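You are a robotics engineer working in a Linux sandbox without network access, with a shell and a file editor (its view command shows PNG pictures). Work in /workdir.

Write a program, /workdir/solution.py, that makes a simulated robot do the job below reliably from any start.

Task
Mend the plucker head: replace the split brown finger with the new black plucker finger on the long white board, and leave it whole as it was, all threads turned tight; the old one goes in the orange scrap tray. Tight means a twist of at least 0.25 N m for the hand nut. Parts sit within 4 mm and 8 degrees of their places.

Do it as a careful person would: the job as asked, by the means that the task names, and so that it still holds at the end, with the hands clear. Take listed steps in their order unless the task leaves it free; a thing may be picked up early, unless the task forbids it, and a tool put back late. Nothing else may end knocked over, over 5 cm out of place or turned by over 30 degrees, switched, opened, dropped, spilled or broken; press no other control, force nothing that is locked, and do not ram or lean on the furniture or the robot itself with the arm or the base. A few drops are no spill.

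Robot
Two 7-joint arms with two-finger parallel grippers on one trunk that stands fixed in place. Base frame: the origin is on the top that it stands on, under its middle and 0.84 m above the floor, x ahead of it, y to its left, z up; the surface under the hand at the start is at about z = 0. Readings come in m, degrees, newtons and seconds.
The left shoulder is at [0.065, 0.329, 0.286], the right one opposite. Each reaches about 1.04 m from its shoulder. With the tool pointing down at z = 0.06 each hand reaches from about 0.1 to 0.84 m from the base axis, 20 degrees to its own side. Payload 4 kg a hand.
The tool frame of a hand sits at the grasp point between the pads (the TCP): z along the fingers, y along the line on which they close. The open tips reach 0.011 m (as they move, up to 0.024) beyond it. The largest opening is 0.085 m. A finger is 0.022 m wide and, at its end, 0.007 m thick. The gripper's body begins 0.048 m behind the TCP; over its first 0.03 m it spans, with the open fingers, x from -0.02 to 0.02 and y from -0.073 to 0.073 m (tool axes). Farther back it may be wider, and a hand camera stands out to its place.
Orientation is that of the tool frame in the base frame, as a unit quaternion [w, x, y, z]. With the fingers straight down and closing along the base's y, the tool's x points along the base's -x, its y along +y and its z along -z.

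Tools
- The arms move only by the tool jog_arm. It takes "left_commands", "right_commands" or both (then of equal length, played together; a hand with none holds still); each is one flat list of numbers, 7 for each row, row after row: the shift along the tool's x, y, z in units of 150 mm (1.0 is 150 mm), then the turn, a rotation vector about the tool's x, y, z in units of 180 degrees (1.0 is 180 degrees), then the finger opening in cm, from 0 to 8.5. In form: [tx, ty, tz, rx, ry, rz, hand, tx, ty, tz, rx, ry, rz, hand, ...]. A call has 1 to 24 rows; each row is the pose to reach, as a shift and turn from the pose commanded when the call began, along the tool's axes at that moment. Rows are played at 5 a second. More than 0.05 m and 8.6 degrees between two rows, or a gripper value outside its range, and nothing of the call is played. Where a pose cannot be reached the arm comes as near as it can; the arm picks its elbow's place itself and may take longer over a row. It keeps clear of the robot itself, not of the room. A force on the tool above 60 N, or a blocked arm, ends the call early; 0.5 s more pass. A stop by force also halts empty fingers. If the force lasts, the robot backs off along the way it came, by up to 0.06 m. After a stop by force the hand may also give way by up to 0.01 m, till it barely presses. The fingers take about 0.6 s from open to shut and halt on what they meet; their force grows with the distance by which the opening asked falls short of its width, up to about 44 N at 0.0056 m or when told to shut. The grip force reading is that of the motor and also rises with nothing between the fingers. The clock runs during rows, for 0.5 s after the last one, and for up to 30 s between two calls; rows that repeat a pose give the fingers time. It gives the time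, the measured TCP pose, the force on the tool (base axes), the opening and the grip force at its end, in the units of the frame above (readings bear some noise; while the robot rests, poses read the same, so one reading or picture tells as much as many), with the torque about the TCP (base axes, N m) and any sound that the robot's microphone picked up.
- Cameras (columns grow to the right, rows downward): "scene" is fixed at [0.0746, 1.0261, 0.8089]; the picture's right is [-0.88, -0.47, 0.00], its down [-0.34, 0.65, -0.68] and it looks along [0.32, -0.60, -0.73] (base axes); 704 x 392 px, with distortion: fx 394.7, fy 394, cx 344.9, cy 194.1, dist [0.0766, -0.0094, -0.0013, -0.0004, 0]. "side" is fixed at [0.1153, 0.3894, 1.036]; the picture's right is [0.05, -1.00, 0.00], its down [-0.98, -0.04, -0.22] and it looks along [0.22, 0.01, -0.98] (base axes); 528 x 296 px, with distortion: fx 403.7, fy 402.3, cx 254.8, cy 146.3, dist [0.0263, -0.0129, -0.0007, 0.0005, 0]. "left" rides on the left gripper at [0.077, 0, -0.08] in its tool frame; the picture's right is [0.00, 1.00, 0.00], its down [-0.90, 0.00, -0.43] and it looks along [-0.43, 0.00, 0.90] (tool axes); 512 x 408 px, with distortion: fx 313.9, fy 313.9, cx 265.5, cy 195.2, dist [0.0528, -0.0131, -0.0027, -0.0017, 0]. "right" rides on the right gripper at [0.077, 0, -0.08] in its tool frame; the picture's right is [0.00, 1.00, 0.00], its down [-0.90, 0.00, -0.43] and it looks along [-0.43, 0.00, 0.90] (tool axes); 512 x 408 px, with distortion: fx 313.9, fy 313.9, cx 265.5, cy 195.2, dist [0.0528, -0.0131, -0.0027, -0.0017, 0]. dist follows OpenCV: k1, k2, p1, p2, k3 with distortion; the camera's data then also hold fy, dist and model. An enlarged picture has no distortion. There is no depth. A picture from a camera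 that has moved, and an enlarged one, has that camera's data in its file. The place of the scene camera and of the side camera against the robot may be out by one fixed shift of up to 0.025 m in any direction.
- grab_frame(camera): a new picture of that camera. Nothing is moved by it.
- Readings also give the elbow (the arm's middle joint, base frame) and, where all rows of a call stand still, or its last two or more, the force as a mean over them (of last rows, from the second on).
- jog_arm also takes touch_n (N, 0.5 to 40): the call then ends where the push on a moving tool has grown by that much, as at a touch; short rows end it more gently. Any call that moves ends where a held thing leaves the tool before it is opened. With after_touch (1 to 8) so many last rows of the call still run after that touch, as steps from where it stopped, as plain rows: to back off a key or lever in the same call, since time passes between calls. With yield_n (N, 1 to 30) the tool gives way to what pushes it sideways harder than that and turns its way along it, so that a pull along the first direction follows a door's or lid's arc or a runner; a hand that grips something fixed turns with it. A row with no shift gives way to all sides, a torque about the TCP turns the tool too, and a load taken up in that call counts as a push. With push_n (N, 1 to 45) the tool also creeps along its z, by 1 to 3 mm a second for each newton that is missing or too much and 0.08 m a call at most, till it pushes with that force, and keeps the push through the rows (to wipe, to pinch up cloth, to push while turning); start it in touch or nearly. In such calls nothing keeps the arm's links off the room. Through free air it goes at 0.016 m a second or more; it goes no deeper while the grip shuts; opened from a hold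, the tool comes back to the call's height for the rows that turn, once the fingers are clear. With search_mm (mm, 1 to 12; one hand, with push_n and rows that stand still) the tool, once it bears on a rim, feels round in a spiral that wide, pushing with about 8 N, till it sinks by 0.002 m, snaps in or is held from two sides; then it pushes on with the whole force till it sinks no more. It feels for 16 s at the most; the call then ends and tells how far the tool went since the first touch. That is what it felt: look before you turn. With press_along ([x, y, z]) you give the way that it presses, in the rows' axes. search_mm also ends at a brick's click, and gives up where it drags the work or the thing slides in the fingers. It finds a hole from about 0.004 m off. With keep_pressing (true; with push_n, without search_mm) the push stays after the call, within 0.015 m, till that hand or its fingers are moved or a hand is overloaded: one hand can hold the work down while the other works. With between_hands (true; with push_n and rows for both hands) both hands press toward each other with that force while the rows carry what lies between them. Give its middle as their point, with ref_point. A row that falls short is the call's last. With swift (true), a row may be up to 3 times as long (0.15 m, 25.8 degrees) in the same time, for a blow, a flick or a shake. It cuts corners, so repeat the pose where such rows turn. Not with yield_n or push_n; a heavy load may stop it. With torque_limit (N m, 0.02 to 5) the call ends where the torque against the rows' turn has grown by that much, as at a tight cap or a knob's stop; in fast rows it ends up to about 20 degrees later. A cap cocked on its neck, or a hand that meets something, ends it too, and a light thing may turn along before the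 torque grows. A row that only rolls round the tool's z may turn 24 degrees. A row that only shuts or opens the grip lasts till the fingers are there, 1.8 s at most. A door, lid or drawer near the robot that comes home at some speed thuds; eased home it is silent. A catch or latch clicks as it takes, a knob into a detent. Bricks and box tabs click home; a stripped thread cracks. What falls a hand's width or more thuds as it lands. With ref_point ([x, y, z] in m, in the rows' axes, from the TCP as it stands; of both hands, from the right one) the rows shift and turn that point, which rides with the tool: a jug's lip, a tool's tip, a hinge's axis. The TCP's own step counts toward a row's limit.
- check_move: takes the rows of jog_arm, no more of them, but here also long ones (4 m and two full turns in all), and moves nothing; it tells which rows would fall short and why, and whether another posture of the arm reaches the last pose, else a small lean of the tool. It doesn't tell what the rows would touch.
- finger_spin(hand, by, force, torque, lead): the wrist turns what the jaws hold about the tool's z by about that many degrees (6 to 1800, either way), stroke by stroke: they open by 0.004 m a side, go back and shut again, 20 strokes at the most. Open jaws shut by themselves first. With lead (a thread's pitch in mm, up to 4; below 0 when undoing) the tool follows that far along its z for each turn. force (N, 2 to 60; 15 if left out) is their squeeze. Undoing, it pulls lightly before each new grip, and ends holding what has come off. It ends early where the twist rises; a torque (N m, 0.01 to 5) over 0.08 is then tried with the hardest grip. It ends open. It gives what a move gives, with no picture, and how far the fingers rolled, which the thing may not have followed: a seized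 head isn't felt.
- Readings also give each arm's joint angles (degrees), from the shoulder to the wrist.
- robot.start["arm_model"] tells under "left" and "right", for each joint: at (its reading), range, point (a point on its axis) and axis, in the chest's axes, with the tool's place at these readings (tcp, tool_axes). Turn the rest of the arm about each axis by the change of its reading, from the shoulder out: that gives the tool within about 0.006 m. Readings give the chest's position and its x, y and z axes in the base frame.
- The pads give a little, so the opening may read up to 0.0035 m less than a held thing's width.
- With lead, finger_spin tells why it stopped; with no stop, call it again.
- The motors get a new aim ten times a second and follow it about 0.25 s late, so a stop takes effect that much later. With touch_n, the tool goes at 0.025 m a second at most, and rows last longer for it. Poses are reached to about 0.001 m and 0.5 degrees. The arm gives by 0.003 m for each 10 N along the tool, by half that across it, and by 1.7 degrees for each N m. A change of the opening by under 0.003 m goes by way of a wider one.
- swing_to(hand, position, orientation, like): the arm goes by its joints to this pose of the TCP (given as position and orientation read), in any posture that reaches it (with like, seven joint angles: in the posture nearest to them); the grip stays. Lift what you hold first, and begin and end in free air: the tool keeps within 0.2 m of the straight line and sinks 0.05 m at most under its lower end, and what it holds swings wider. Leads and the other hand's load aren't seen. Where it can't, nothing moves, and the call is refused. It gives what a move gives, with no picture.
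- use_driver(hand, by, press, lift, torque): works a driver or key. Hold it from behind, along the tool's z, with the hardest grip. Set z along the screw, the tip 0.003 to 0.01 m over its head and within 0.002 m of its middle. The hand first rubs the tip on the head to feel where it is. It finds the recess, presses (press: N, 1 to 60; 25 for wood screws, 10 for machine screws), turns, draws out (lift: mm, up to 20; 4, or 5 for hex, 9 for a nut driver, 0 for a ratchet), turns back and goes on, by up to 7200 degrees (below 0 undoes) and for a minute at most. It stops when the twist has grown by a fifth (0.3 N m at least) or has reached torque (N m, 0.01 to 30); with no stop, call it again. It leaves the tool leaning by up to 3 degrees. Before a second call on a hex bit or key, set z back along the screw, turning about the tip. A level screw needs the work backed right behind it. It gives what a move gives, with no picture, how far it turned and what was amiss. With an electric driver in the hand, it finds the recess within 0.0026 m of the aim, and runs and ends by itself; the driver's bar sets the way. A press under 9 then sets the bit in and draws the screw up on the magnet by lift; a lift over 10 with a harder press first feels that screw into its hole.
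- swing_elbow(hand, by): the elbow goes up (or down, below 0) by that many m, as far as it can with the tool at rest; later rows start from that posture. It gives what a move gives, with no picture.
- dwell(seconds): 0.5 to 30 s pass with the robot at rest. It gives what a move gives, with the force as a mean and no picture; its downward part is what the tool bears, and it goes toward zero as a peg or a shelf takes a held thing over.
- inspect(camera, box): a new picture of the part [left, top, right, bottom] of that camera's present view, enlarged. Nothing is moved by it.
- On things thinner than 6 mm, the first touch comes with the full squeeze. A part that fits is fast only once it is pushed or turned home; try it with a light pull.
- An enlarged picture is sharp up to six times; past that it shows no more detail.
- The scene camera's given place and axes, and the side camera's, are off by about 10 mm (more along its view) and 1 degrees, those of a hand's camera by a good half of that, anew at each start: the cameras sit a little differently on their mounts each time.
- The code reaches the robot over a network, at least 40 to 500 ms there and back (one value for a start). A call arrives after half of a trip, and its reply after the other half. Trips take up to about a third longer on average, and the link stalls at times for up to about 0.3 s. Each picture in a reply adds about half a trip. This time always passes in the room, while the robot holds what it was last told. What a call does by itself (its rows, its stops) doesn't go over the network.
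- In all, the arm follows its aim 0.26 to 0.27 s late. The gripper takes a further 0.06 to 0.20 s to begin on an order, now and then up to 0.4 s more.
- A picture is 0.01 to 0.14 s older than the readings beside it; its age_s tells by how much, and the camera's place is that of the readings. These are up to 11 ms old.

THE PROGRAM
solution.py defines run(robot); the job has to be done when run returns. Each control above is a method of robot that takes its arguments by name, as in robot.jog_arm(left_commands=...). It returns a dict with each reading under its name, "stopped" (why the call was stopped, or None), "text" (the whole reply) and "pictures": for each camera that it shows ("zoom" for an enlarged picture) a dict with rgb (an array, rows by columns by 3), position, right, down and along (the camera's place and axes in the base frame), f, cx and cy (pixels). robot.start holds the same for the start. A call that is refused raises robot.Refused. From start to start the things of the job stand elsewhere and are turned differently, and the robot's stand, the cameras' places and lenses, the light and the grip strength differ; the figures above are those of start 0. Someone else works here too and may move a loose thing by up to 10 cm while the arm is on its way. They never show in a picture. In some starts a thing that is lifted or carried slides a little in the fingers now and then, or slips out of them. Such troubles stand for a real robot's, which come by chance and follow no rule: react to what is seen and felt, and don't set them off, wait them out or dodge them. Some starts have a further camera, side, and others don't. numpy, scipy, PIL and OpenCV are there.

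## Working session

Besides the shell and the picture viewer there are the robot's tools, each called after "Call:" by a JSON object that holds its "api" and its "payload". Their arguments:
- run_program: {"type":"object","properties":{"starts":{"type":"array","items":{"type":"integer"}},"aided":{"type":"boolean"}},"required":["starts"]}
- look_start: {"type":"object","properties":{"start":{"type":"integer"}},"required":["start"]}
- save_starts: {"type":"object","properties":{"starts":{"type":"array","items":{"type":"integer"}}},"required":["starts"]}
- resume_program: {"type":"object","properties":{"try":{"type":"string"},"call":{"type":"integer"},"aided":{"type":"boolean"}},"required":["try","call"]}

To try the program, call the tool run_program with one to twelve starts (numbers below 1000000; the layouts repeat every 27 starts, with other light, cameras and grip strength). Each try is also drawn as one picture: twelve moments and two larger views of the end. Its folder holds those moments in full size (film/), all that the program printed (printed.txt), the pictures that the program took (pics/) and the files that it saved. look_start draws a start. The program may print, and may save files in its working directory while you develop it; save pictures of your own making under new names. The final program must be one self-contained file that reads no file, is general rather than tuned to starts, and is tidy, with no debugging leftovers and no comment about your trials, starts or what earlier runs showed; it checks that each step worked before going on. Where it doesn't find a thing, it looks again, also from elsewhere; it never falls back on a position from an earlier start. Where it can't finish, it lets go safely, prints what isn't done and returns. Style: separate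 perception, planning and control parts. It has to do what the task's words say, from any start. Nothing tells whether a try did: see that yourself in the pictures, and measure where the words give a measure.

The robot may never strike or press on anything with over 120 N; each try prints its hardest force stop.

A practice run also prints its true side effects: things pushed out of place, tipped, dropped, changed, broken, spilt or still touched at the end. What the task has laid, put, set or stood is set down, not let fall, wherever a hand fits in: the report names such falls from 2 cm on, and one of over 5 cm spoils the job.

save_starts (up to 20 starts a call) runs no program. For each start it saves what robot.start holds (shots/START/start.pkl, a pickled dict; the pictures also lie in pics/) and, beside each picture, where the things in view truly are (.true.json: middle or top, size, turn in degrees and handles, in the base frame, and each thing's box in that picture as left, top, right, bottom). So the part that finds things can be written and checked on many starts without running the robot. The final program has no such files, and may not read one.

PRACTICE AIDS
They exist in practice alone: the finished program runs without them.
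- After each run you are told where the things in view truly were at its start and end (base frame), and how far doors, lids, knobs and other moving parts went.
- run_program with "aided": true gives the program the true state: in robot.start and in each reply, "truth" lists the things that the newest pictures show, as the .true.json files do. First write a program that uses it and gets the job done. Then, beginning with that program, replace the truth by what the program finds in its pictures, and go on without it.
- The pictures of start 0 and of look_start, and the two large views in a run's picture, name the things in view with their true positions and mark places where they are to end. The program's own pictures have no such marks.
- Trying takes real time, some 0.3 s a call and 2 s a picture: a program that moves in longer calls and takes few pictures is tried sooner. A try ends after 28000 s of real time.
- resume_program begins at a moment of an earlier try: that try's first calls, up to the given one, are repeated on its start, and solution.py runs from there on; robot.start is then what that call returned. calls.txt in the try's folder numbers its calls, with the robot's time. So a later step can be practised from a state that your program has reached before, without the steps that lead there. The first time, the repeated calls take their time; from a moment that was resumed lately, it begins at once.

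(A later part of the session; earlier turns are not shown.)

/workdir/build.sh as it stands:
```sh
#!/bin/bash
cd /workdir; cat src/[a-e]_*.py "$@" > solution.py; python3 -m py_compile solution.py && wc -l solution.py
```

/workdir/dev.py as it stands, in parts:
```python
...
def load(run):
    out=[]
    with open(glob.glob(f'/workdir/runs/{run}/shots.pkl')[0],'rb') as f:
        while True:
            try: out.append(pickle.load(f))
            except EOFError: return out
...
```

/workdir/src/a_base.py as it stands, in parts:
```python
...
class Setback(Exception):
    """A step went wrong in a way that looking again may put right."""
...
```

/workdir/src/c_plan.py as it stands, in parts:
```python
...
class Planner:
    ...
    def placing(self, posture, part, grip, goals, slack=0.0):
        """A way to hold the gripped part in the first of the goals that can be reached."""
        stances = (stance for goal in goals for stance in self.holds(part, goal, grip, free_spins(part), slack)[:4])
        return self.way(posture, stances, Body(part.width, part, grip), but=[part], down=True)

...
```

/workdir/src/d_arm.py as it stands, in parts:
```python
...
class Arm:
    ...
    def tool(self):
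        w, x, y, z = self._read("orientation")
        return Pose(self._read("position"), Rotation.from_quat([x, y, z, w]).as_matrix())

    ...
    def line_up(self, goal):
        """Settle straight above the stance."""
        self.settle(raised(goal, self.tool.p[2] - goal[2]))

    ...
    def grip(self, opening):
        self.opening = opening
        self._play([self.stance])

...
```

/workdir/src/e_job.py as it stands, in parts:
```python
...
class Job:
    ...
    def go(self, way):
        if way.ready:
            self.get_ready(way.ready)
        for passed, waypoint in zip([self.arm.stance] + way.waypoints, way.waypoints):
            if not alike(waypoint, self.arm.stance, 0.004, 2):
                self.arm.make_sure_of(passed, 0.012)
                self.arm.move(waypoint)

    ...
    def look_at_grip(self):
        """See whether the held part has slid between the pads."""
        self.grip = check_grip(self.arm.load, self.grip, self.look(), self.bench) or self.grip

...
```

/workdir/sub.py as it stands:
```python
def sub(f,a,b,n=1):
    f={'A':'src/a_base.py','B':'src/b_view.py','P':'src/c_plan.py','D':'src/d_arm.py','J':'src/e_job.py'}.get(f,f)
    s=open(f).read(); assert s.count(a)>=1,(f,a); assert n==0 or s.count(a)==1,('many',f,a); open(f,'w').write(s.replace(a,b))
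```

```bash
cd /workdir && cat src/b_view.py
```

```text
# ======================================================================================
# Perception: colour classes, outlines, and fitting the parts' shapes to them
# ======================================================================================

WEAK_MATCH, FAIR_MATCH, GOOD_MATCH, SURE_MATCH = 0.42, 0.5, 0.62, 0.74
CELL = 0.0025
GRID = np.dstack(np.mgrid[0.1:0.6:CELL, -0.1:1.0:CELL])     # places on the part of the counter in reach


def grown(mask, pixels):
    kernel = cv2.getStructuringElement(cv2.MORPH_ELLIPSE, (2 * pixels + 1,) * 2)
    return cv2.dilate(mask.astype(np.uint8), kernel).astype(bool)


def balanced(rgb):
    """The picture, smoothed and scaled so that its white surfaces come out as 1, 1, 1."""
    image = cv2.GaussianBlur(rgb.astype(np.float32), (0, 0), 0.8)
    high, low = image.max(2), image.min(2)
    pale = (low > 0.7 * high) & (high > 0.5 * np.percentile(high, 90))
    unclipped = pale & (high < 245)
    cast = np.median(image[unclipped], 0) if unclipped.sum() > 500 else np.ones(3)
    white = max(np.percentile(high[pale], 70), 160.0) if pale.sum() > 500 else 200.0
    return image * (cast.mean() / cast / white).astype(np.float32)


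def colour_classes(image):
    """Masks of the colours in the job."""
    hue, _, value = cv2.split(cv2.cvtColor(image, cv2.COLOR_RGB2HSV))
    chroma = value - image.min(2)
    strength = chroma / (value + 0.05)
    around = cv2.morphologyEx(value, cv2.MORPH_CLOSE, np.ones((61, 61), np.uint8))
    warm = np.abs(hue - 30) < 18
    classes = {"blue": (np.abs(hue - 218) < 22) & (strength > 0.27) & (chroma > 0.075),
               "red": (np.abs(wrap(hue + 12)) < 24) & (strength > 0.24),
               "brass": (np.abs(hue - 45) < 27) & (strength > 0.2),
               "orange": warm & ((strength > 0.5) | (strength > 0.3) & (value > 0.65))}
    dark = ((value < 0.17) | (value < 0.33) & (value < 0.6 * around)) & ~(classes["blue"] | classes["red"])
    brown = warm & (strength > 0.14) & (value < 0.75) & (strength < np.where(hue < 24, 0.33, 0.55))
    classes["brown"] = brown | dark & ~grown(~grown(brown, 5), 5)    # with the deep shade between its ribs
    classes["black"] = dark & ~(warm & (strength > 0.22))
    classes["finger"] = dark | brown & (strength > 0.22)
    contrast = np.linalg.norm(np.gradient(cv2.GaussianBlur(value, (0, 0), 1.2)), axis=0) / value.clip(0.05)
    classes["bare"] = (value > 0.45) & (value < 1.12) & (strength < 0.15) & (contrast < 0.03)
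    return classes


class Camera:
    """The hand camera: its lens, and its mount in the tool frame."""

    def __init__(self, picture, tool):
        self.K = np.array([[picture["f"], 0, picture["cx"]],
                           [0, picture.get("fy", picture["f"]), picture["cy"]], [0, 0, 1]])
        self.size = picture["rgb"].shape[:2]
        self.maps = cv2.initUndistortRectifyMap(self.K, np.array(picture.get("dist", np.zeros(5))), None,
                                                self.K, self.size[::-1], cv2.CV_32FC1)
        self.valid = ~grown(cv2.remap(np.ones(self.size, np.uint8), *self.maps, cv2.INTER_NEAREST) == 0, 2)
        axes = [picture["right"], picture["down"], picture["along"]]
        self.mount = tool.inverse() @ pose_from(picture["position"], axes)


class View:
    """One picture of the hand camera, free of distortion, with the hand's state at that time."""

    def __init__(self, camera, rgb, tool, width):
        self.camera, self.tool, self.width = camera, tool, width
        self.image = balanced(cv2.remap(np.ascontiguousarray(rgb), *camera.maps, cv2.INTER_LINEAR,
                                        borderMode=cv2.BORDER_REPLICATE))
        self.classes = colour_classes(self.image)
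        self.aim()

    def aim(self):
        """Work out from the camera's mount where it looks from, and which pixels the jaws leave open."""
        self.eye = self.tool @ self.camera.mount
        self.open = self.camera.valid & ~grown(self.paint(map(self.tool.apply, jaw_pieces(self.width))), 3)

    def project(self, points):
        local = (points - self.eye.p) @ self.eye.R
        return local[..., :2] / np.maximum(local[..., 2:], 0.01) * np.diag(self.camera.K)[:2] + self.camera.K[:2, 2]

    def on_plane(self, pixel, height):
        """Where the pixel's ray meets the level plane at this height."""
        ray = self.eye.R @ np.linalg.solve(self.camera.K, [*pixel, 1.0])
        return self.eye.p + ray * (height - self.eye.p[2]) / min(ray[2], -1e-3)

    def from_above(self, mask, height):
        """The open part of a mask as it falls on the GRID at this height."""
        pixels = self.project(np.dstack([GRID, np.full(GRID.shape[:2], height)])).astype(np.float32)
        return cv2.remap((mask & self.open).astype(np.uint8), pixels[..., 0], pixels[..., 1], cv2.INTER_NEAREST)

    def share_in_sight(self, points):
        """The share of the points that are in the picture and not behind the jaws."""
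        return map_coordinates(self.open, self.project(points).T[::-1], order=0).mean()

    def scale(self, place):
        """Pixels to the metre at this place."""
        return self.camera.K[0, 0] / np.linalg.norm(place - self.eye.p)

    def outline(self, points):
        pixels = self.project(points)
        return pixels[cv2.convexHull(pixels.astype(np.float32), returnPoints=False)[:, 0]]

    def paint(self, pieces, holes=()):
        """Mask of the pixels that these convex pieces cover."""
        mask = np.zeros(self.camera.size, np.uint8)
        for group, value in ((pieces, 1), (holes, 0)):
            for piece in group:
                cv2.fillConvexPoly(mask, np.round(self.outline(piece) * 8).astype(np.int32), value, cv2.LINE_8, 3)
        return mask

    def silhouette(self, shape, pose):
        return self.paint(map(pose.apply, shape.pieces), map(pose.apply, shape.holes))

    def gaps(self, shape, pose, pixels):
        """Signed distance in pixels from the shape's silhouette, negative inside it."""
        def gap(points):
            corners = self.outline(pose.apply(points))
            side = np.roll(corners, -1, 0) - corners
            normal = side[:, ::-1] * [1, -1] / (np.linalg.norm(side, axis=1, keepdims=True) + 1e-9)
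            return (pixels @ normal.T - (normal * corners).sum(1)).max(1)
        solid = np.min([gap(piece) for piece in shape.pieces], 0)
        return np.max([solid] + [-gap(hole) for hole in shape.holes], 0)


class Sight:
    """What a view shows of one colour, leaving out the jaws and the small things that are known."""

    def __init__(self, view, colour, things=()):
        self.view, self.open = view, view.open.copy()
        for shape, pose in things:
            if shape not in (HUB, PLATE):
                self.open &= ~grown(view.silhouette(shape, pose), 3)
        if colour == NUT.colour:
            self.open &= ~grown(view.classes[BOSS.colour], 2)
        self.mask = cv2.medianBlur(view.classes[colour].astype(np.uint8), 3)
        self.edges = self._edges()

    def _edges(self):
        """Border pixels of the colour, each moved to where the picture changes most."""
        border = np.array(np.nonzero((self.mask > cv2.erode(self.mask, np.ones((3, 3), np.uint8))) & self.open))
        slope = np.array(np.gradient(cv2.GaussianBlur(self.mask.astype(np.float32), (0, 0), 1.5)))
        slope = slope[:, border[0], border[1]]
        normal = -slope / (np.linalg.norm(slope, axis=0) + 1e-9)
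        steps = np.arange(-2.5, 3.6, 0.5)
        line = border[:, :, None] + normal[:, :, None] * steps
        profile = np.stack([map_coordinates(self.view.image[..., c], line, order=1, mode="nearest")
                            for c in range(3)], -1)
        change = np.linalg.norm(profile[:, 2:] - profile[:, :-2], axis=-1) ** 4 + 1e-12
        return (border + normal * (change @ steps[1:-1] / change.sum(1)))[::-1].T

    def edges_near(self, shape, pose, gate, most=160):
        pixels = self.edges[np.abs(self.view.gaps(shape, pose, self.edges)) < gate]
        return pixels[np.linspace(0, len(pixels) - 1, min(most, len(pixels))).astype(int)]

    def blobs(self):
        """Middle and area of each patch of the colour."""
        solid = cv2.morphologyEx(self.mask & self.open, cv2.MORPH_OPEN, np.ones((5, 5), np.uint8))
        contours = cv2.findContours(solid, cv2.RETR_EXTERNAL, cv2.CHAIN_APPROX_SIMPLE)[0]
        moments = [cv2.moments(cv2.convexHull(contour)) for contour in contours]
        return [(np.array([m["m10"], m["m01"]]) / m["m00"], m["m00"]) for m in moments]

    def tally(self, shape, pose):
        """Counts of pixels inside the silhouette and on a rim round it: all, and those of the colour."""
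        inside = self.view.silhouette(shape, pose)
        x, y, width, height = cv2.boundingRect(inside)
        window = np.s_[max(y - 6, 0):y + height + 6, max(x - 6, 0):x + width + 6]
        inside, visible, colour = inside[window] > 0, self.open[window], self.mask[window] > 0
        rim = grown(inside, 5) & ~grown(inside, 1)
        return np.array([np.count_nonzero(area & visible & kind) for area in (inside, rim) for kind in (True, colour)])


def match(shape, pose, sights):
    """How well the shape explains the pictures: 1 if it is all of its colour and its rim is not."""
    inside, hits, rim, spills = sum(sight.tally(shape, pose) for sight in sights)
    return hits / (inside + 20) - spills / (rim + 1)


def misfit(seen, gate):
    """Residuals of (view, shape, pose, pixels) that grow only slowly for stray edges."""
    gaps = np.concatenate([view.gaps(shape, pose, pixels) for view, shape, pose, pixels in seen]) / (gate / 4)
    return 0.75 * np.sign(gaps) * np.sqrt(np.log1p(gaps ** 2))


def fit_pose(shape, guess, sights, spread, axes=np.eye(3)):
    """The pose near the guess whose silhouettes lie on the colour's edges in all the pictures.

    spread says how far the guess may be off in each shift and turn along the axes.
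    """
    def pose(x):
        return guess.nudged(((x * spread).reshape(2, 3) @ axes.T).ravel())

    x = np.zeros(6)
    widest = max(spread[:3]) * max(sight.view.scale(guess.p) for sight in sights)
    for gate in np.geomspace(max(1.3 * widest, 8), 3, 3):
        edges = [(sight.view, sight.edges_near(shape, pose(x), gate)) for sight in sights]
        x = least_squares(lambda x: np.r_[x, misfit([(view, shape, pose(x), pixels) for view, pixels in edges], gate)],
                          x, max_nfev=12, ftol=1e-3).x
    return pose(x)


def find_whole_head(views, level):
    """Roughly where the head stands on the board: a plate with a nut over it, both at their heights."""
    blues, reds = ([Sight(view, part.colour) for view in views] for part in (PLATE, NUT))
    places = [np.r_[sight.view.on_plane(middle, level + PLATE.seat - 0.016)[:2], level]
              for sight in blues for middle, _ in sight.blobs()]
    scores = [match(DISC, Pose(place + PLATE.seat * UP), blues) + match(NUT, Pose(place + NUT.seat * UP), reds)
              for place in places]
    return places[np.argmax(scores)] if max(scores, default=0) > 0.6 else None


def calibrate(camera, views, head):
    """Fit the camera's mount to views of the whole head from several sides; returns the head's exact place."""
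    shapes = [DISC, KNOB]
    sights = [(k, Sight(view, shape.colour)) for view in views for k, shape in enumerate(shapes)]
    spread, mount = np.r_[[0.006] * 3, [0.6] * 3, [0.02, 0.02, 0.02, 0, 0, 0] * 2], camera.mount

    def poses(x):
        change = (x * spread).reshape(3, 6)
        camera.mount = mount.nudged(change[0])
        for view in views:
            view.eye = view.tool @ camera.mount
        return [Pose(head + part.seat * UP).nudged(change[k]) for k, part in ((1, PLATE), (2, NUT))]

    def residuals(x):
        now = poses(x)
        return np.r_[x, misfit([(view, shapes[k], now[k], pixels) for view, k, pixels in edges], gate)]

    x = np.zeros(len(spread))
    for gate in (30, 12, 5, 3):
        edges = [(sight.view, k, sight.edges_near(shapes[k], poses(x)[k], gate)) for k, sight in sights]
        x = least_squares(residuals, x, max_nfev=12, ftol=1e-3).x
    plate = poses(x)[0]
    for view in views:
        view.aim()
    return plate.p - PLATE.seat * UP


def nut_way_up(pose, views):
    """The nut's pose with its axis through its top, as told by the brass boss on its underside."""
    def evidence(pose):
        total = 0
        for view in views:
            shows = view.open & (view.silhouette(BOSS, pose) > 0)
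            if pose.axis @ (view.eye.p - pose.apply(-0.0075 * UP)) > 0:
                shows &= view.silhouette(KNOB, pose) == 0
            total += 2.5 * np.count_nonzero(shows & view.classes[BOSS.colour]) - np.count_nonzero(shows)
        return total

    return max(pose, Pose(pose.p, pose.R @ FINGERS_DOWN), key=evidence)


def fit_part(part, guess, sights, spread):
    """A part's pose near the guess. The plate's spin and the nut's way up do not show in their outlines."""
    pose = fit_pose({PLATE: DISC, NUT: KNOB}.get(part, part), guess, sights, spread)
    if part is PLATE:
        pose = max((pose.spun(angle) for angle in range(-21, 24, 3)), key=lambda pose: match(PLATE, pose, sights))
        return fit_pose(PLATE, pose, sights, [0.001, 0.001, 0.001, 0, 0, 1])
    return nut_way_up(pose, [sight.view for sight in sights]) if part is NUT else pose


def settled(part, pose):
    """The pose in the nearest attitude in which the part rests on a level surface."""
    if part is PLATE:
        return Pose(pose.p, attitude(0, pose.spin))
    tilt = min((0, part.lying, 180) if part is NUT else (0, part.lying), key=lambda tilt: abs(tilt - pose.tilt))
    return Pose(pose.p, attitude(tilt, bearing(pose.axis)))


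def can_lean(place, part, bench):
    """Whether there is something known at this place for a part to lie on or lean against."""
    bases = [pose for shape, pose in bench.things(but=[part]) if shape in (HUB, PLATE)]
    return any(level_distance(place, pose.p) < HUB.radius + 0.025 for pose in bases) or bench.tray.depth(place) > -0.02


def supports(part, place, bench):
    """Heights at which the underside of a part at this place can be."""
    return bench.level + np.r_[-BOARD_THICKNESS, np.arange(0, 0.1, 0.015) if can_lean(place, part, bench) else 0]


def guesses_from_blob(part, sights, sight, middle, bench):
    """The likeliest few resting poses of a part that shows as a patch with this middle."""
    best = []
    for turn in part.attitudes:
        rise = -part.lowest(Pose(R=turn))
        poses = [Pose(sight.view.on_plane(middle, height + rise), turn) for height in supports(
            part, sight.view.on_plane(middle, bench.level + 0.04), bench)]
        best.append(max(((match(part, pose, sights), pose) for pose in poses), key=lambda pair: pair[0]))
    return [pose for score, pose in sorted(best, key=lambda pair: -pair[0])[:3] if score > 0.25]


def rated_fit(part, guess, sights, bench):
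    """Score and pose of the part near the guess. It is taken to lean only if that fits clearly better."""
    def rated(pose):
        heights = supports(part, pose.p, bench)
        rests = heights[0] - 0.008 < part.lowest(pose) < heights[-1] + 0.012
        in_sight = max(sight.view.share_in_sight(pose.apply(part.points)) for sight in sights)
        return match(part, pose, sights) * rests * min(in_sight / 0.75, 1)

    level = fit_part(part, settled(part, guess), sights, [0.01, 0.01, 0.01, 0, 0, 10])
    leaning = fit_part(part, guess, sights, [0.01, 0.01, 0.01, 15, 15, 15])
    doubt = 0.07 if can_lean(leaning.p, part, bench) else 0.22
    return max((rated(level), level), (rated(leaning) - doubt, leaning), key=lambda pair: pair[0])


def find_part(part, views, bench, expected=None, least=GOOD_MATCH):
    """Poses where the views show the part, best first. Near the expected pose a fair match is enough."""
    sights = [Sight(view, part.colour, bench.things(but=[part])) for view in views]
    found = [rated_fit(part, expected, sights, bench)] if expected else []

    def search(wanted, bar):
        for sight in sights:
            for middle, area in sight.blobs():
                place = sight.view.on_plane(middle, bench.level + 0.03)
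                size = area / (np.pi * (part.radius * sight.view.scale(place)) ** 2)
                known = any(score > SURE_MATCH and level_distance(place, pose.p) < 0.02 for score, pose in found)
                if 0.3 < size < 5 and wanted(place) and not known:
                    found.extend(rated_fit(part, guess, sights, bench)
                                 for guess in guesses_from_blob(part, sights, sight, middle, bench))
        poses = []
        for score, pose in sorted(found, key=lambda pair: -pair[0]):
            if score > bar and all(level_distance(pose.p, other.p) > 0.03 for other in poses):
                poses.append(pose)
        return poses

    def near(place):
        return expected is not None and level_distance(place, expected.p) < 0.05

    if found and found[0][0] > SURE_MATCH:
        return [found[0][1]]
    return search(near, FAIR_MATCH) or search(lambda place: on_bench(place) and not near(place), least)


def on_bench(place):
    """Whether a place is on the part of the counter that the left hand can work on."""
    return 0.12 < place[0] < 0.62 and -0.06 < place[1] < 0.96


def find_hub(views, bench, guess, covered):
    """The hub's pose from its ring of fingers, spun like the guess as nearly as the ring allows."""
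    loose = [(part, pose) for part, pose in bench.parts.items() if not bench.fitted(part) or part is NUT]
    sights = [Sight(view, "finger", loose) for view in views]
    ring, sound = fingers_in(range(8), covered), fingers_in(range(1, 8), covered)
    spread = [0.005, 0.005, 0, 0, 0, 4]
    hub = fit_pose(ring, guess, sights, spread)
    if match(sound, hub, sights) < GOOD_MATCH:
        places = sorted((sights[0].view.on_plane(middle, guess.p[2] + 0.05) for middle, _ in sights[0].blobs()),
                        key=lambda place: abs(level_distance(place, guess.p) - 0.068))[:4]
        hubs = [Pose(place - 0.068 * heading(way) - 0.05 * UP, attitude(0, guess.spin + wrap(way - guess.spin, 45)))
                for place in places for way in range(0, 360, 6)]
        hub = fit_pose(ring, max([hub] + hubs, key=lambda pose: match(ring, pose, sights)), sights, spread)
    return hub if match(ring, hub, sights) > 0.5 else None


def odd_sockets(views, hub, covered):
    """The sockets that are empty or hold a brown finger, the plainest case first."""
    def shares(colour):
        sights = [Sight(view, colour) for view in views]
        tallies = [sum(sight.tally(fingers_in([k], covered), hub) for sight in sights) for k in range(8)]
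        return np.array([(hits + 20 * (colour == "finger")) / (inside + 20) for inside, hits, _, _ in tallies])

    black = shares("finger") - shares("brown")
    return [k for k in np.argsort(black) if black[k] < 0.5 * np.median(black)]


def patches_of(cells):
    """The connected patches of a map, the largest first."""
    count, labels = cv2.connectedComponents(cells)
    sizes = np.bincount(labels.ravel())
    return (labels == k for k in sorted(range(1, count), key=lambda k: -sizes[k]))


def depths(patch):
    """Rows of x, y and the distance from there to the outside of the patch, as a map."""
    return np.dstack([GRID, CELL * cv2.distanceTransform(patch.astype(np.uint8), cv2.DIST_L2, 5)])


def find_tray(views, level):
    """Where the views show orange at the height of the tray's rim, and none of them shows white."""
    orange, white = (np.max([view.from_above(view.classes[colour], level + TRAY_RIM) for view in views], 0)
                     for colour in ("orange", "bare"))
    cells = binary_fill_holes(orange & ~white).astype(np.uint8)
    for patch in islice(patches_of(cv2.morphologyEx(cells, cv2.MORPH_OPEN, np.ones((5, 5), np.uint8))), 4):
        tray = Tray(depths(patch)[patch])
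        length = max(cv2.minAreaRect(tray.edge.astype(np.float32))[1])
        if tray.depth(tray.middle) > 0.014 and 0.06 < length < TRAY_LENGTH + 0.04:
            return tray
    return None


def find_board(views, bench):
    """Map of the places that some view shows as bare board, or that were so till a loose part came to hide them."""
    bare = np.max([view.from_above(~grown(~(view.classes["bare"] & view.open), 5), bench.level) for view in views], 0)
    if bench.board is not None:
        for part, pose in bench.loose.items():
            bare |= bench.board & (np.linalg.norm(GRID - pose.p[:2], axis=-1) < 1.5 * part.radius + 0.04)
    large = takewhile(lambda patch: patch.sum() * CELL ** 2 > 0.02, patches_of(bare))
    return sum(large, np.zeros_like(bare))


def check_grip(part, grip, view, bench):
    """The part's pose in the tool frame as the view shows it, or None if it does not show it well.

    Between the pads a part can only slide downwards.
    """
    sights = [Sight(view, part.colour, bench.things(but=[part]))]
    held = view.tool @ grip
    slides = [Pose(held.p - slide * UP, held.R) for slide in np.arange(-0.004, 0.036, 0.002)]
    best = max(slides, key=lambda pose: match(part, pose, sights) - 2 * np.linalg.norm(pose.p - held.p))
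    pose = fit_pose(KNOB if part is NUT else part, best, sights, [0.0003, 0.0002, 0.001, 0, 0, 0], view.tool.R)
    return view.tool.inverse() @ pose if match(part, pose, sights) > GOOD_MATCH else None
```

```bash
cd /workdir && python3 - <<'E'
import pickle
s=pickle.load(open('shots/0/start.pkl','rb'))
print(s['arm_model']['left']['range'])
E
for d in runs/028_* runs/032_*; do echo $d $(grep -v LOOK $d/log.txt | awk '/move_part split/{f=1} f&&/> release/{exit} f' | grep -c swing_to) "$(grep -v LOOK $d/log.txt | awk '/move_part split/{f=1} f&&/> release/{exit} f' | grep -B1 'check_grip' | grep jog_arm | sed -n 2p | sed 's/.*t [0-9.]* \[/[/; s/ w .* J/ J/')" "||" "$(grep -v LOOK $d/log.txt | awk '/move_part split/{f=1} f&&/> release/{exit} f' | tail -1 | sed 's/.*t [0-9.]* \[/[/; s/ w .* J/ J/' | cut -c1-85)"; done
```

```text
[[-175.0, 175.0], [-126.0, 126.0], [-175.0, 175.0], [2.0, 145.0], [-175.0, 175.0], [-117.0, 117.0], [-175.0, 175.0]]
runs/028_start119 1 [326.6 759.4  96.5  24.6 -49.5  26.6] J [ -59   49   33  132 -117   74  162]  || [341.2 750.6  58.   54.7  -3.6  71.6] J [ -43   53  -14  131  125   66 -160] stopped 
runs/028_start126 1 [325.6 760.7  97.4  24.8 -49.1  26.7] J [ -61   48   30  132 -117   72  163]  || [341.2 751.9  57.3  54.5  -2.8  71.6] J [ -37   51   -6  130  125   60 -163] stopped 
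runs/028_start146 1 [321.5 764.1  97.3  26.1 -48.6  28.2] J [ -58   49   35  133 -118   75  161]  || [323.  768.6  63.5  -1.9 -54.9  -1.7] J [-80  54  14 106 -81  67 158] stopped in row 
runs/028_start153 1 [325.7 762.9  97.2  25.7 -48.5  28. ] J [ -57   49   35  132 -119   74  161]  || [323.3 769.9  55.9  -1.9 -54.6  -1.9] J [-77  55  17 106 -83  70 159] stopped in row 
runs/028_start90 1 [322.2 758.1  95.5  25.7 -49.   27.2] J [ -58   49   35  133 -118   76  163]  || [320.5 768.   56.1  -2.3 -55.3  -3. ] J [-80  55  14 106 -82  69 160] stopped in row 
runs/028_start91 1 [323.6 761.5  94.4  25.  -49.3  26.8] J [ -59   49   34  132 -117   75  162]  || [340.  749.8  56.1  54.8  -2.9  71.6] J [ -43   53  -14  131  124   66 -160] stopped 
runs/028_start92 1 [325.8 759.6  97.3  24.3 -49.5  26.3] J [ -61   48   31  132 -116   72  163]  || [339.5 750.7  56.6  54.9  -3.4  71.6] J [ -44   53  -16  131  125   67 -160] stopped 
runs/028_start93 1 [323.3 761.1  95.8  25.4 -48.5  27.9] J [ -61   48   30  133 -118   71  163]  || [337.9 750.9  57.2  54.5  -2.4  72.5] J [ -44   53  -15  130  124   66 -159] stopped 
runs/028_start94 1 [327.  762.3  99.5  25.1 -48.9  27. ] J [ -57   49   36  132 -117   75  160]  || [339.2 752.3  56.6  55.   -3.2  71.8] J [ -41   52  -12  131  125   64 -161] stopped 
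runs/028_start95 1 [325.7 760.7  97.4  25.3 -48.6  27.4] J [ -58   48   34  133 -118   74  162]  || [325.6 769.9  58.3  -2.3 -54.6  -2.8] J [-79  55  14 106 -81  67 158] stopped in row 
runs/028_start96 1 [325.2 760.3  96.   24.7 -49.1  26.9] J [ -61   48   31  132 -118   72  163]  || [340.  750.7  56.6  55.2  -2.7  72.2] J [ -46   54  -19  130  124   69 -158] stopped 
runs/028_start97 1 [324.1 761.8  94.8  25.1 -49.2  27.2] J [ -60   49   32  132 -118   73  163]  || [324.3 770.7  57.1  -2.9 -55.   -3. ] J [-82  55  11 105 -80  66 158] stopped in row 
runs/032_start325 4 [325.9 759.   98.   24.3 -49.1  26.4] J [ -59   48   34  132 -116   74  162]  || [339.2 750.5  56.9  55.1  -2.9  72.2] J [ -37   52   -6  131  126   61 -164] stopped 
runs/032_start329 5 [322.9 760.4  95.4  24.6 -48.9  26.8] J [ -61   48   30  132 -117   72  163]  || [339.8 749.7  57.3  54.1  -3.5  71.8] J [ -38   51   -7  131  126   60 -164] stopped 
runs/032_start331 12 [260.3 614.7  83.2   3.9 -45.1  25.9] J [-134   58  -59  139  -66   -2  133]  || [339.  746.   46.   43.   -1.8  87.3] J [ -40   45   -3  127  121   40 -168] stopped 
runs/032_start335 4 [323.9 762.8  94.9  24.8 -48.9  27. ] J [ -60   48   33  132 -117   73  162]  || [338.5 752.4  57.3  54.8  -2.7  71.9] J [ -37   52   -6  131  126   60 -164] stopped 
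runs/032_start338 5 [327.6 758.7  95.4  25.7 -48.3  28.3] J [ -58   48   34  133 -119   74  162]  || [324.8 769.   56.3  -2.1 -54.5  -2.1] J [-92  54  -5 106 -73  54 155] stopped in row 
runs/032_start342 5 [325.7 762.4  93.7  25.4 -49.4  27.3] J [ -59   49   33  132 -118   74  163]  || [323.9 770.9  56.1  -3.  -55.2  -3. ] J [-91  55  -3 104 -73  56 155] stopped in row 
runs/032_start343 5 [322.7 762.   96.7  26.2 -48.8  28.6] J [ -58   49   35  133 -119   76  161]  || [323.2 771.1  57.7  -2.1 -54.9  -1.9] J [-92  55  -4 105 -73  54 155] stopped in row 
runs/032_start346 2 [381.  709.4 159.3  -6.7  -7.5 138.4] J [-50  34   9  89 -18  60 -71]  || [378.7 711.   84.3  -6.7  -7.7 138.9] J [-51  40   8  93 -20  50 -68] stopped in row 
runs/032_start349 5 [324.2 762.7  95.9  25.6 -49.2  27.6] J [ -59   49   34  132 -118   75  162]  || [323.2 771.2  56.1  -2.2 -55.   -2.3] J [-91  55  -3 105 -74  55 155] stopped in row 
runs/032_start350 5 [323.9 763.6  95.8  24.8 -49.4  27.2] J [ -61   48   31  132 -117   72  162]  || [340.3 754.9  56.4  54.9  -3.   72.4] J [ -37   52   -6  130  126   60 -164] stopped 
runs/032_start362 5 [325.3 762.8  97.9  25.  -48.9  27.4] J [ -60   48   31  132 -117   72  162]  || [341.4 750.1  58.1  55.1  -2.9  72.7] J [ -36   52   -6  131  125   60 -164] stopped 
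runs/032_start369 13 [325.7 758.6  95.8  25.5 -49.1  28.2] J [ -58   49   34  133 -119   75  162]  || [339.9 729.8  44.6  43.1  -1.2 -91.8] J [-36  45  -2 128 120  41   9] stopped in row 
```

```bash
cd /workdir && for d in runs/028_* runs/032_*; do echo $d $(awk '/> move_part/{p=$3" "$4" "$5} /> lift/{l=1} /> release|> tighten|SETBACK/{l=0} l&&/swing_to/{c[p]++} END{for(k in c) printf "%s:%d; ",k,c[k]}' $d/log.txt); done; diff <(cat old/src_020/e_job.py | sed -n '/def bring/,/def release/p') <(sed -n '/def bring/,/def release/p' src/e_job.py); grep -n cramped -A3 old/src_020/c_plan.py | head -30
```

```text
runs/028_start119 split finger in:1; new finger aside:2;
runs/028_start126 split finger in:1; new finger aside:1;
runs/028_start146 split finger in:1; new finger aside:2;
runs/028_start153 split finger in:1; new finger aside:2;
runs/028_start90 split finger in:1;
runs/028_start91 new finger in:1; split finger in:1;
runs/028_start92 split finger in:1; new finger aside:2;
runs/028_start93 new finger in:1; split finger in:1;
runs/028_start94 split finger in:1;
runs/028_start95 split finger in:1;
runs/028_start96 split finger in:1;
runs/028_start97 split finger in:1;
runs/032_start325 new finger in:3; split finger in:4;
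runs/032_start329 split finger in:5;
runs/032_start331 split finger in:7;
runs/032_start335 split finger in:4; new finger aside:4;
runs/032_start338 new finger in:4; split finger in:5;
runs/032_start342 split finger in:5; new finger aside:5;
runs/032_start343 new finger in:3; split finger in:5;
runs/032_start346 split finger in:2;
runs/032_start349 split finger in:5;
runs/032_start350 split finger in:5;
runs/032_start362 split finger in:5; new finger aside:4;
runs/032_start369 split finger in:8; new finger aside:6;
4c4
<             way = self.planner.placing(self.arm.posture, self.arm.load, self.grip, goals)
---
>             way = self.planner.placing(self.arm.posture, self.arm.load, self.grip, goals, slack=0.005)
```

```bash
cd /workdir && cp -r src old/src_032b && python3 - <<'E'
from sub import sub
sub('J', '''        for arrived in (False, True):
            way = self.planner.placing(self.arm.posture, self.arm.load, self.grip, goals, slack=0.005)
            if way is None:
                raise Setback(f"there is no way to set the {self.arm.load.name} down")
            self.go(way)
            if not arrived:
                self.look_at_grip()
        self.arm.line_up(way.end.stance)
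        return way.end.stance
''', '''        arm, grip = self.arm, self.grip
        way = self.planner.placing(arm.posture, arm.load, grip, goals, slack=0.005)
        if way is None:
            raise Setback(f"there is no way to set the {arm.load.name} down")
        self.go(way)
        self.look_at_grip()
        stance = way.end.stance - np.r_[arm.tool.R @ (self.grip.p - grip.p), 0, 0, 0]
        arm.line_up(stance)
        return stance
''')
sub('J', '''            except Setback as setback:
                print(f"Setback: {setback}.")
''', '''            except (Setback, ValueError) as setback:    # the latter from a fit that had no pictures to work on
                print(f"Setback: {setback}.")
''')
E
./build.sh suffix.py; cat tmp/f3.py; cat tmp/batch.sh; time python3 tmp/f3.py 11 0 2>&1 | tail -30
```

```text
1751 solution.py
exec(open('dev.py').read()); exec(open('fake.py').read())
MOST_STEPS=12
L={0:(.299,.186),1:(.477,.182),3:(.414,.153),5:(.429,.091),7:(.229,.341),9:(.286,.132),14:(.451,.205),17:(.455,.112),19:(.417,.468),20:(.247,.202),22:(.218,.397),25:(.219,.318),26:(.273,.454),11:(.537,.167),18:(.538,.183)}
for k in map(int,sys.argv[1:]):
    sp=NEW.resting(np.r_[L[k],0],attitude(98,0)) if k in (11,18) else Pose(np.r_[L[k],.049])
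    print('-----',k); t=time.time(); r=Fake(k,sp); run(r); print(r.verdict(),round(time.time()-t))
#!/bin/bash
cd /workdir; rm -rf tmp/snap; mkdir -p tmp/snap; cp -r src tmp/snap/
seq $1 $2 | SRC=/workdir/tmp/snap/src OMP_NUM_THREADS=1 xargs -P 2 -I{} sh -c 'python3 tmp/f5.py {} > tmp/fk/{}.txt 2>&1'
----- 11
Putting the new finger aside.
Putting the new finger aside.
Putting the hand nut aside.
Putting the finger plate aside.
Putting the split finger in its place.
   settles from [339.79 769.2   44.87] 55 to [325.38 770.21  28.59] 98
Putting the new finger in its place.
Putting the finger plate in its place.
Putting the hand nut in its place.
The plucker head is mended.
{'ok': True, 't': 906, 'calls': 261, 'pics': 103, 'warn': []} 48
----- 0
Putting the hand nut aside.
Putting the finger plate aside.
Putting the split finger in its place.
   settles from [340.05 769.72  49.14] 55 to [327.13 762.89  28.59] 98
Putting the new finger in its place.
Putting the finger plate in its place.
Putting the hand nut in its place.
The plucker head is mended.
{'ok': True, 't': 764, 'calls': 196, 'pics': 77, 'warn': []} 33
real	1m21.827s
user	1m23.232s
sys	0m0.505s
```

```bash
cd /workdir && for r in 325 338; do grep -v LOOK runs/032_start$r/log.txt | awk '/move_part new finger in/{f=1} f&&/> release/{exit} f' | cut -c1-170 | head -60; echo; done; grep -v LOOK runs/032_start342/log.txt | awk '/move_part new finger aside/{f=1} f&&/> release/{exit} f' | cut -c1-170 | head -60
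```

```text
 > move_part new finger in its place
  = grasping  new finger [<[307.4 356.1  64.4] t0.0>0 s158>] 35 -> [ 472.6  180.8   69.4    6.4  -18.9 -161.2] (0.6s)
  > grasp new finger [ 472.6  180.8   69.4    6.4  -18.9 -161.2]
   #180 jog_arm 1  t 545.8 [452.6 245.5 151.1  -6.8 -18.6 -19.9] w 0.0275 F [-1.1, -0.7, 0.1] J [ -1  16 -12 128   0  18  10] 
   #181 jog_arm 21  t 550.9 [ 473.1  179.8  130.2    6.3  -19.  -161.4] w 0.0275 F [-0.5, -0.4, 0.3] J [ 10  27 -28 118  52  36  86] 
   #182 jog_arm 1  t 552.0 [ 472.3  180.9  130.     6.4  -19.  -161.3] w 0.0275 F [0.0, -0.3, -0.7] J [ 10  27 -28 118  52  36  85] 
   #184 jog_arm 16 {'touch_n': 3} t 556.8 [ 472.3  180.4   68.9    6.6  -19.  -160.9] w 0.0275 F [0.3, 0.1, 0.2] J [ 17  34 -19 121  66  28  70] 
   #185 jog_arm 1  t 558.3 [ 472.3  180.3   69.3    6.5  -19.  -160.8] w 0.0168 F [-0.2, -0.2, -0.1] J [ 17  34 -19 121  66  28  70] 
  > lift 0.0080
   #186 jog_arm 3 {'touch_n': 10} t 559.8 [ 472.2  181.    76.8    6.6  -19.  -160.8] w 0.0168 F [1.2, -0.7, -0.2] J [ 16  33 -20 121  64  29  72] 
   #187 jog_arm 1  t 560.9 [ 473.8  181.9  111.     6.3  -18.7 -161.1] w 0.0168 F [0.1, 0.1, -0.4] J [ 11  29 -25 119  55  34  82] 
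   = check_grip new finger <[ 1.6  0.  19.7] t159.9>-180 s-164> v47 -> <[ 1.  -0.2 21.9] t159.9>-180 s-164> (0.1s)
     TRUE [([0.479, 0.183, 0.09], 1, 72.0)] was <[478.7 183.5  92. ] t0.4>21 s4> now <[479.9 183.8  90.1] t0.4>21 s4>
  > insert 0
   > bring [<[307.4 356.1  64.4] t0.0>0 s158>]
    > get_ready 
     #189 jog_arm 1  t 563.0 [ 472.7  181.9  139.2    6.3  -18.7 -161.1] w 0.0168 F [0.0, -0.7, -1.4] J [  8  26 -29 117  50  38  88] 
     #190 jog_arm 3  t 564.5 [ 412.8  181.4  219.4    6.3  -18.7 -161.1] w 0.0168 F [0.3, 0.2, 0.1] J [  3  12 -38 118  34  47 100] 
     #191 swing_to   t 567.3 [ 389.2  215.2  229.8    5.7  -17.4 -113. ] w 0.0168 F [0.2, 0.1, -0.2] J [  2   4 -31 122  23  45  65] 
     #192 swing_to   t 570.0 [369.3 236.4 244.8   1.1 -18.1 -64.4] w 0.0168 F [-0.2, 0.2, -0.1] J [ 10  -4 -14 126  11  42  34] 
     #193 swing_to   t 572.8 [355.2 246.9 263.2  -6.  -21.2 -15.6] w 0.0168 F [1.4, -0.6, -0.2] J [ 13 -12  -2 130  -1  40   2] 
    #194 jog_arm 10  t 575.7 [309.2 350.9 263.1  18.7   7.6 -67. ] w 0.0168 F [-0.8, 0.3, 0.4] J [ 15   3   0 116  17  74  46] 
    #195 jog_arm 4  t 577.4 [307.1 348.6 134.8  18.7   7.6 -67. ] w 0.0168 F [0.0, -0.6, 0.0] J [ 18  17   3 129  21  48  36] 
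    = check_grip new finger <[ 1.  -0.2 21.9] t159.9>-180 s-164> v48 -> <[ 0.6 -0.2 22.2] t159.9>-180 s-164> (0.1s)
      TRUE [([0.306, 0.354, 0.114], 1, 166.0)] was <[304.8 354.8 113.9] t0.2>-116 s98> now <[304.6 355.3 113.7] t0.2>-116 s98>
    #197 jog_arm 1  t 579.2 [310.4 349.1 134.7  18.4   8.  -67.1] w 0.0168 F [-0.3, 0.0, -0.7] J [ 17  18   3 129  20  48  38] 
   #198 jog_arm 8 {'touch_n': 4} t 581.7 [311.4 350.3 102.6  18.4   8.  -67.1] w 0.0168 F [-0.1, 0.3, -0.5] J [ 17  22   4 131  22  41  35] 
   #199 jog_arm 1  t 582.8 [311.  349.2 102.9  18.3   7.9 -67.1] w 0.0168 F [0.4, 0.6, -0.4] J [ 17  22   4 131  22  41  34] 
   #200 jog_arm 1  t 583.9 [309.9 349.9 102.8  18.7   7.6 -67. ] w 0.0168 F [0.1, 0.3, -0.8] J [ 18  22   4 131  23  41  34] 
   #201 jog_arm 7 {'touch_n': 4} t 585.5 [309.5 349.7  97.6  18.9   7.8 -67. ] w 0.0168 F [0.5, 1.3, 0.4] J [ 18  23   4 131  23  40  33] stopped in row 3 (left hand): th
   > feel_for_hole
    #202 jog_arm 2 {'push_n': 8, 'search_mm': 4} t 589.7 [309.1 351.1  83.7  18.    7.2 -66.8] w 0.0168 F [-0.1, 1.3, 0.8] J [ 18  25   4 133  24  36  32] stopped in row 

 > move_part new finger in its place
  = grasping  new finger [<[307.7 356.   64.9] t0.0>0 s158>] 35 -> [ 447.6  203.9   68.4    4.2  -14.4 -163.6] (0.5s)
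  > grasp new finger [ 447.6  203.9   68.4    4.2  -14.4 -163.6]
   #185 jog_arm 1  t 485.5 [413.3 262.5 164.8  -2.4  -7.4 -18. ] w 0.0284 F [0.4, 0.2, 0.7] J [  4  14  -7 122   1  37   7] 
   #186 jog_arm 21  t 490.6 [ 447.4  203.7  126.6    4.1  -14.5 -163.6] w 0.0284 F [-1.7, -0.3, 0.0] J [  2  25 -31 121  44  34  98] 
   #188 jog_arm 15 {'touch_n': 3} t 494.5 [ 448.1  202.9   68.2    4.1  -14.5 -163.5] w 0.0284 F [0.3, 0.5, 0.0] J [ 10  32 -21 124  58  25  84] 
   #189 jog_arm 1  t 495.3 [ 447.7  204.4   67.9    4.1  -14.5 -163.5] w 0.0284 F [0.3, 0.4, 0.2] J [ 10  32 -20 124  58  25  84] 
   #190 jog_arm 1  t 496.4 [ 447.6  204.4   68.     4.4  -14.3 -163.5] w 0.0168 F [-0.5, -0.2, 0.2] J [ 10  32 -21 124  57  25  84] 
  > lift 0.0080
   #191 jog_arm 3 {'touch_n': 10} t 497.6 [ 447.5  204.3   76.5    4.4  -14.3 -163.5] w 0.0168 F [-0.4, 0.4, 0.6] J [  9  31 -22 124  55  27  86] 
   #192 jog_arm 1  t 498.4 [ 448.   205.1  110.7    4.3  -14.5 -163.6] w 0.0168 F [0.4, 0.0, -0.2] J [  4  27 -29 122  48  32  95] 
   = check_grip new finger <[ 1.6  0.  19.3] t165.0>179 s-164> v47 -> <[ 1.   0.1 19.7] t165.0>179 s-164> (0.1s)
     TRUE [([0.451, 0.206, 0.091], 1, -117.0)] was <[451.4 206.1  91.6] t0.2>147 s1> now <[452.  206.4  91.4] t0.2>147 s1>
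  > insert 0
   > bring [<[307.7 356.   64.9] t0.0>0 s158>]
    > get_ready 
     #194 jog_arm 1  t 500.8 [ 447.3  204.7  139.2    4.3  -14.4 -163.6] w 0.0168 F [-0.1, 1.1, -0.1] J [  0  24 -33 120  42  37 100] 
     #195 jog_arm 3  t 502.0 [ 386.3  205.6  217.6    4.4  -14.5 -163.6] w 0.0168 F [0.5, 0.0, 0.1] J [ -8   8 -43 120  24  46 114] 
     #196 swing_to   t 504.3 [ 388.2  268.3  224.2    6.2  -14.5 -118.6] w 0.0168 F [0.7, -0.7, -1.3] J [-12   3 -34 123  19  44  85] 
     #197 swing_to   t 506.5 [381.9 325.4 235.    6.8 -15.2 -73.7] w 0.0168 F [0.2, 0.4, -0.6] J [-18  -2 -26 125  12  43  58] 
     #198 swing_to   t 508.8 [370.2 375.7 248.3   7.  -17.3 -28. ] w 0.0168 F [0.2, 0.9, -0.8] J [-18  -7 -13 128   6  42  28] 
     #199 swing_to   t 511.1 [352.7 421.1 262.7   6.9 -20.9  17.4] w 0.0168 F [0.1, -0.6, -0.1] J [-19 -12  -1 130   0  40   0] 
    #200 jog_arm 8  t 513.3 [310.8 360.3 263.3 -12.4   9.   53. ] w 0.0168 F [0.7, -0.1, 0.0] J [-20   5  -2 112  -9  76 -32] 
    #201 jog_arm 4  t 514.7 [308.6 358.2 132.8 -12.3   8.9  52.7] w 0.0168 F [-0.2, -0.5, 0.0] J [-19  18  -2 127 -11  48 -27] 
    = check_grip new finger <[ 1.   0.1 19.7] t165.0>179 s-164> v48 -> <[ 0.4 -0.  20.1] t165.0>179 s-164> (0.1s)
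      TRUE [([0.306, 0.355, 0.114], 0, 99.0)] was <[306.2 354.8 113.5] t0.2>98 s-142> now <[305.7 354.3 113.3] t0.2>98 s-142>
    #203 jog_arm 1  t 515.9 [309.8 359.2 133.2 -12.    8.8  52.7] w 0.0168 F [0.3, 0.5, 0.4] J [-19  18  -2 126 -11  48 -27] 
    #204 jog_arm 1  t 516.8 [311.  359.7 132.  -11.7   9.1  52.8] w 0.0168 F [-0.4, 0.5, -0.5] J [-19  18  -2 126 -11  48 -28] 
    #205 jog_arm 1  t 517.6 [311.2 359.9 133.4 -12.1   8.7  52.7] w 0.0168 F [0.7, -0.3, -0.2] J [-19  18  -2 126 -11  49 -27] 
   #206 jog_arm 8 {'touch_n': 4} t 519.9 [311.3 360.  102.7 -12.1   8.7  52.7] w 0.0168 F [0.0, 0.0, -0.2] J [-19  22  -2 128 -12  42 -25] 
   #207 jog_arm 7 {'touch_n': 4} t 521.1 [312.2 360.4  97.8 -12.    8.8  52.7] w 0.0168 F [-0.5, 0.9, 1.6] J [-19  23  -2 129 -12  41 -25] stopped in row 3 (left hand): t
   > feel_for_hole
    #208 jog_arm 2 {'push_n': 8, 'search_mm': 4} t 525.0 [309.5 359.1  82.4 -12.8   9.8  52.8] w 0.0168 F [-0.3, 0.0, -0.1] J [-20  26  -2 129 -13  39 -24] stopped in row

 > move_part new finger aside
  = grasping  new finger [<[280.  200.   49.4] t0.0>0 s157>, <[290.  160.   49.4] t0.0>0 s157>, <[250.  170.   49.4] t0.0>0 s157> ..8] 60 -> None (0.3s)
  = grasping  new finger [<[310.  550.   24.9] t98.0>150 s-30>, <[340.  550.   24.9] t98.0>150 s-30>, <[310.  550.   24.9] t98.0>120 s-60> ..30] 180 -> [ 531.1  181.    2
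  > grasp new finger [ 531.1  181.    29.3    7.6  -31.1 -166.3]
   #30 jog_arm 1  t 66.4 [474.9 246.1 117.4  -5.8 -19.2 -16.9] w 0.0284 F [0.0, -0.3, 0.5] J [ 59  38  71 129 -76  43  81] 
   #31 jog_arm 2  t 67.5 [474.5 246.  158.1  -5.9 -19.2 -16.9] w 0.0284 F [-0.1, -1.4, 0.4] J [ 64  33  78 126 -64  45  71] 
   #32 jog_arm 22  t 72.5 [ 531.2  180.6  157.5    7.2  -31.1 -166.5] w 0.0284 F [0.1, 0.6, 0.1] J [ 67  31  50 120 -15  14 154] 
   #33 jog_arm 3  t 73.7 [ 529.9  181.6   67.8    7.9  -31.4 -165.8] w 0.0284 F [-0.3, 0.0, 0.0] J [ 56  41  36 124 -17  -2 151] 
   #34 jog_arm 1  t 74.5 [ 530.7  181.2   67.9    7.9  -31.  -166.5] w 0.0284 F [0.5, 0.0, -0.7] J [ 56  40  35 123 -17  -1 151] 
   #36 jog_arm 10 {'touch_n': 3} t 77.2 [ 531.   180.8   29.6    7.9  -31.  -166.5] w 0.0284 F [0.5, 0.1, -0.3] J [ 53  46  30 123 -17  -7 149] 
   #37 jog_arm 1  t 78.4 [ 530.9  181.    29.7    7.6  -30.8 -166.5] w 0.0176 F [0.1, -0.3, 0.7] J [ 52  45  30 123 -16  -7 149] 
  > lift 0.0080
   #38 jog_arm 2 {'touch_n': 10} t 79.5 [ 531.3  179.5   38.3    7.5  -30.8 -166.5] w 0.0176 F [-0.7, 0.2, -1.0] J [ 53  44  31 123 -16  -6 149] 
   #39 jog_arm 2  t 80.5 [ 530.3  179.    85.9    7.5  -30.7 -166.5] w 0.0176 F [0.0, 0.4, -1.1] J [ 58  38  38 122 -14   2 149] 
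   = check_grip new finger <[ 4.5  0.  21.6] t50.3>180 s-0> v14 -> None (0.0s)
     TRUE [([0.535, 0.18, 0.068], 94, 142.0)] was <[537.6 180.8  65.1] t98.2>14 s-166> now None
  > set_down [<[310.  550.   24.9] t98.0>150 s-30>, <[340.  550.   24.9] t98.0>150 s-30>, <[310.  550.   24.9] t98.0>120 s-60> ..30]
   > bring [<[310.  550.   24.9] t98.0>150 s-30>, <[340.  550.   24.9] t98.0>150 s-30>, <[310.  550.   24.9] t98.0>120 s-60> ..30]
    > get_ready 
     #41 jog_arm 2  t 82.6 [ 528.8  178.5  138.5    7.6  -30.8 -166.5] w 0.0176 F [-0.3, -0.1, 0.2] J [ 64  32  46 120 -10  11 148] 
     #42 jog_arm 3  t 83.8 [ 469.9  180.   220.9    7.5  -30.8 -166.5] w 0.0176 F [0.2, 0.1, -0.1] J [ 92  21  72 123  -1  25 141] 
     #43 swing_to   t 86.2 [ 456.   237.6  198.3    5.8  -22.3 -128.9] w 0.0176 F [-0.5, 0.1, -0.3] J [ 68  14  54 124   2  28 110] 
     #44 swing_to   t 88.3 [437.1 284.7 199.5   2.7 -18.  -92.3] w 0.0176 F [0.0, -0.2, -1.4] J [ 49   8  42 126   0  31  84] 
     #45 swing_to   t 90.5 [415.2 326.6 216.5   0.2 -18.  -56.2] w 0.0176 F [-0.2, -1.4, 0.2] J [ 34   1  34 128  -1  34  57] 
     #46 swing_to   t 92.7 [389.4 365.1 240.3   0.7 -19.7 -21.2] w 0.0176 F [0.5, 0.0, -0.7] J [ 12  -6  19 129   0  37  28] 
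     #47 swing_to   t 94.9 [358.1 400.6 263.    5.2 -21.3  13.3] w 0.0176 F [0.3, -0.1, 0.3] J [-13 -12   1 130   0  40   0] 
    #48 jog_arm 13  t 98.1 [273.  542.  262.1  27.1  16.3 -59.7] w 0.0176 F [0.9, 0.9, -0.5] J [-11   6   3 118  32  69  59] 
    #49 jog_arm 5  t 99.6 [273.5 543.3  97.7  27.4  15.6 -60.3] w 0.0176 F [0.5, -0.4, -0.7] J [ -9  28   7 133  47  38  33] 
    = check_grip new finger <[ 4.5  0.  21.6] t50.3>180 s-0> v15 -> <[ 5.9  0.6 21.1] t50.3>180 s-0> (0.1s)
      TRUE [([0.271, 0.548, 0.08], 94, -111.0)] was <[269.8 549.8  76.9] t98.1>120 s-58> now <[270.  548.3  76.6] t98.1>120 s-58>
    #51 jog_arm 1  t 100.8 [274.5 546.   96.9  27.7  16.  -60.2] w 0.0176 F [-0.5, -0.1, -0.3] J [ -9  28   7 132  47  39  33] 
    #52 jog_arm 1  t 101.5 [273.4 544.9  97.9  27.5  15.7 -60.3] w 0.0176 F [0.5, -0.8, 0.4] J [ -9  28   7 133  47  38  33] 
   #53 jog_arm 20 {'touch_n': 3} t 105.3 [273.3 546.1  43.7  27.5  15.7 -60.3] w 0.0176 F [-0.4, 0.0, 1.6] J [ -6  38  12 134  56  28  22] stopped in row 16 (left hand): 
```

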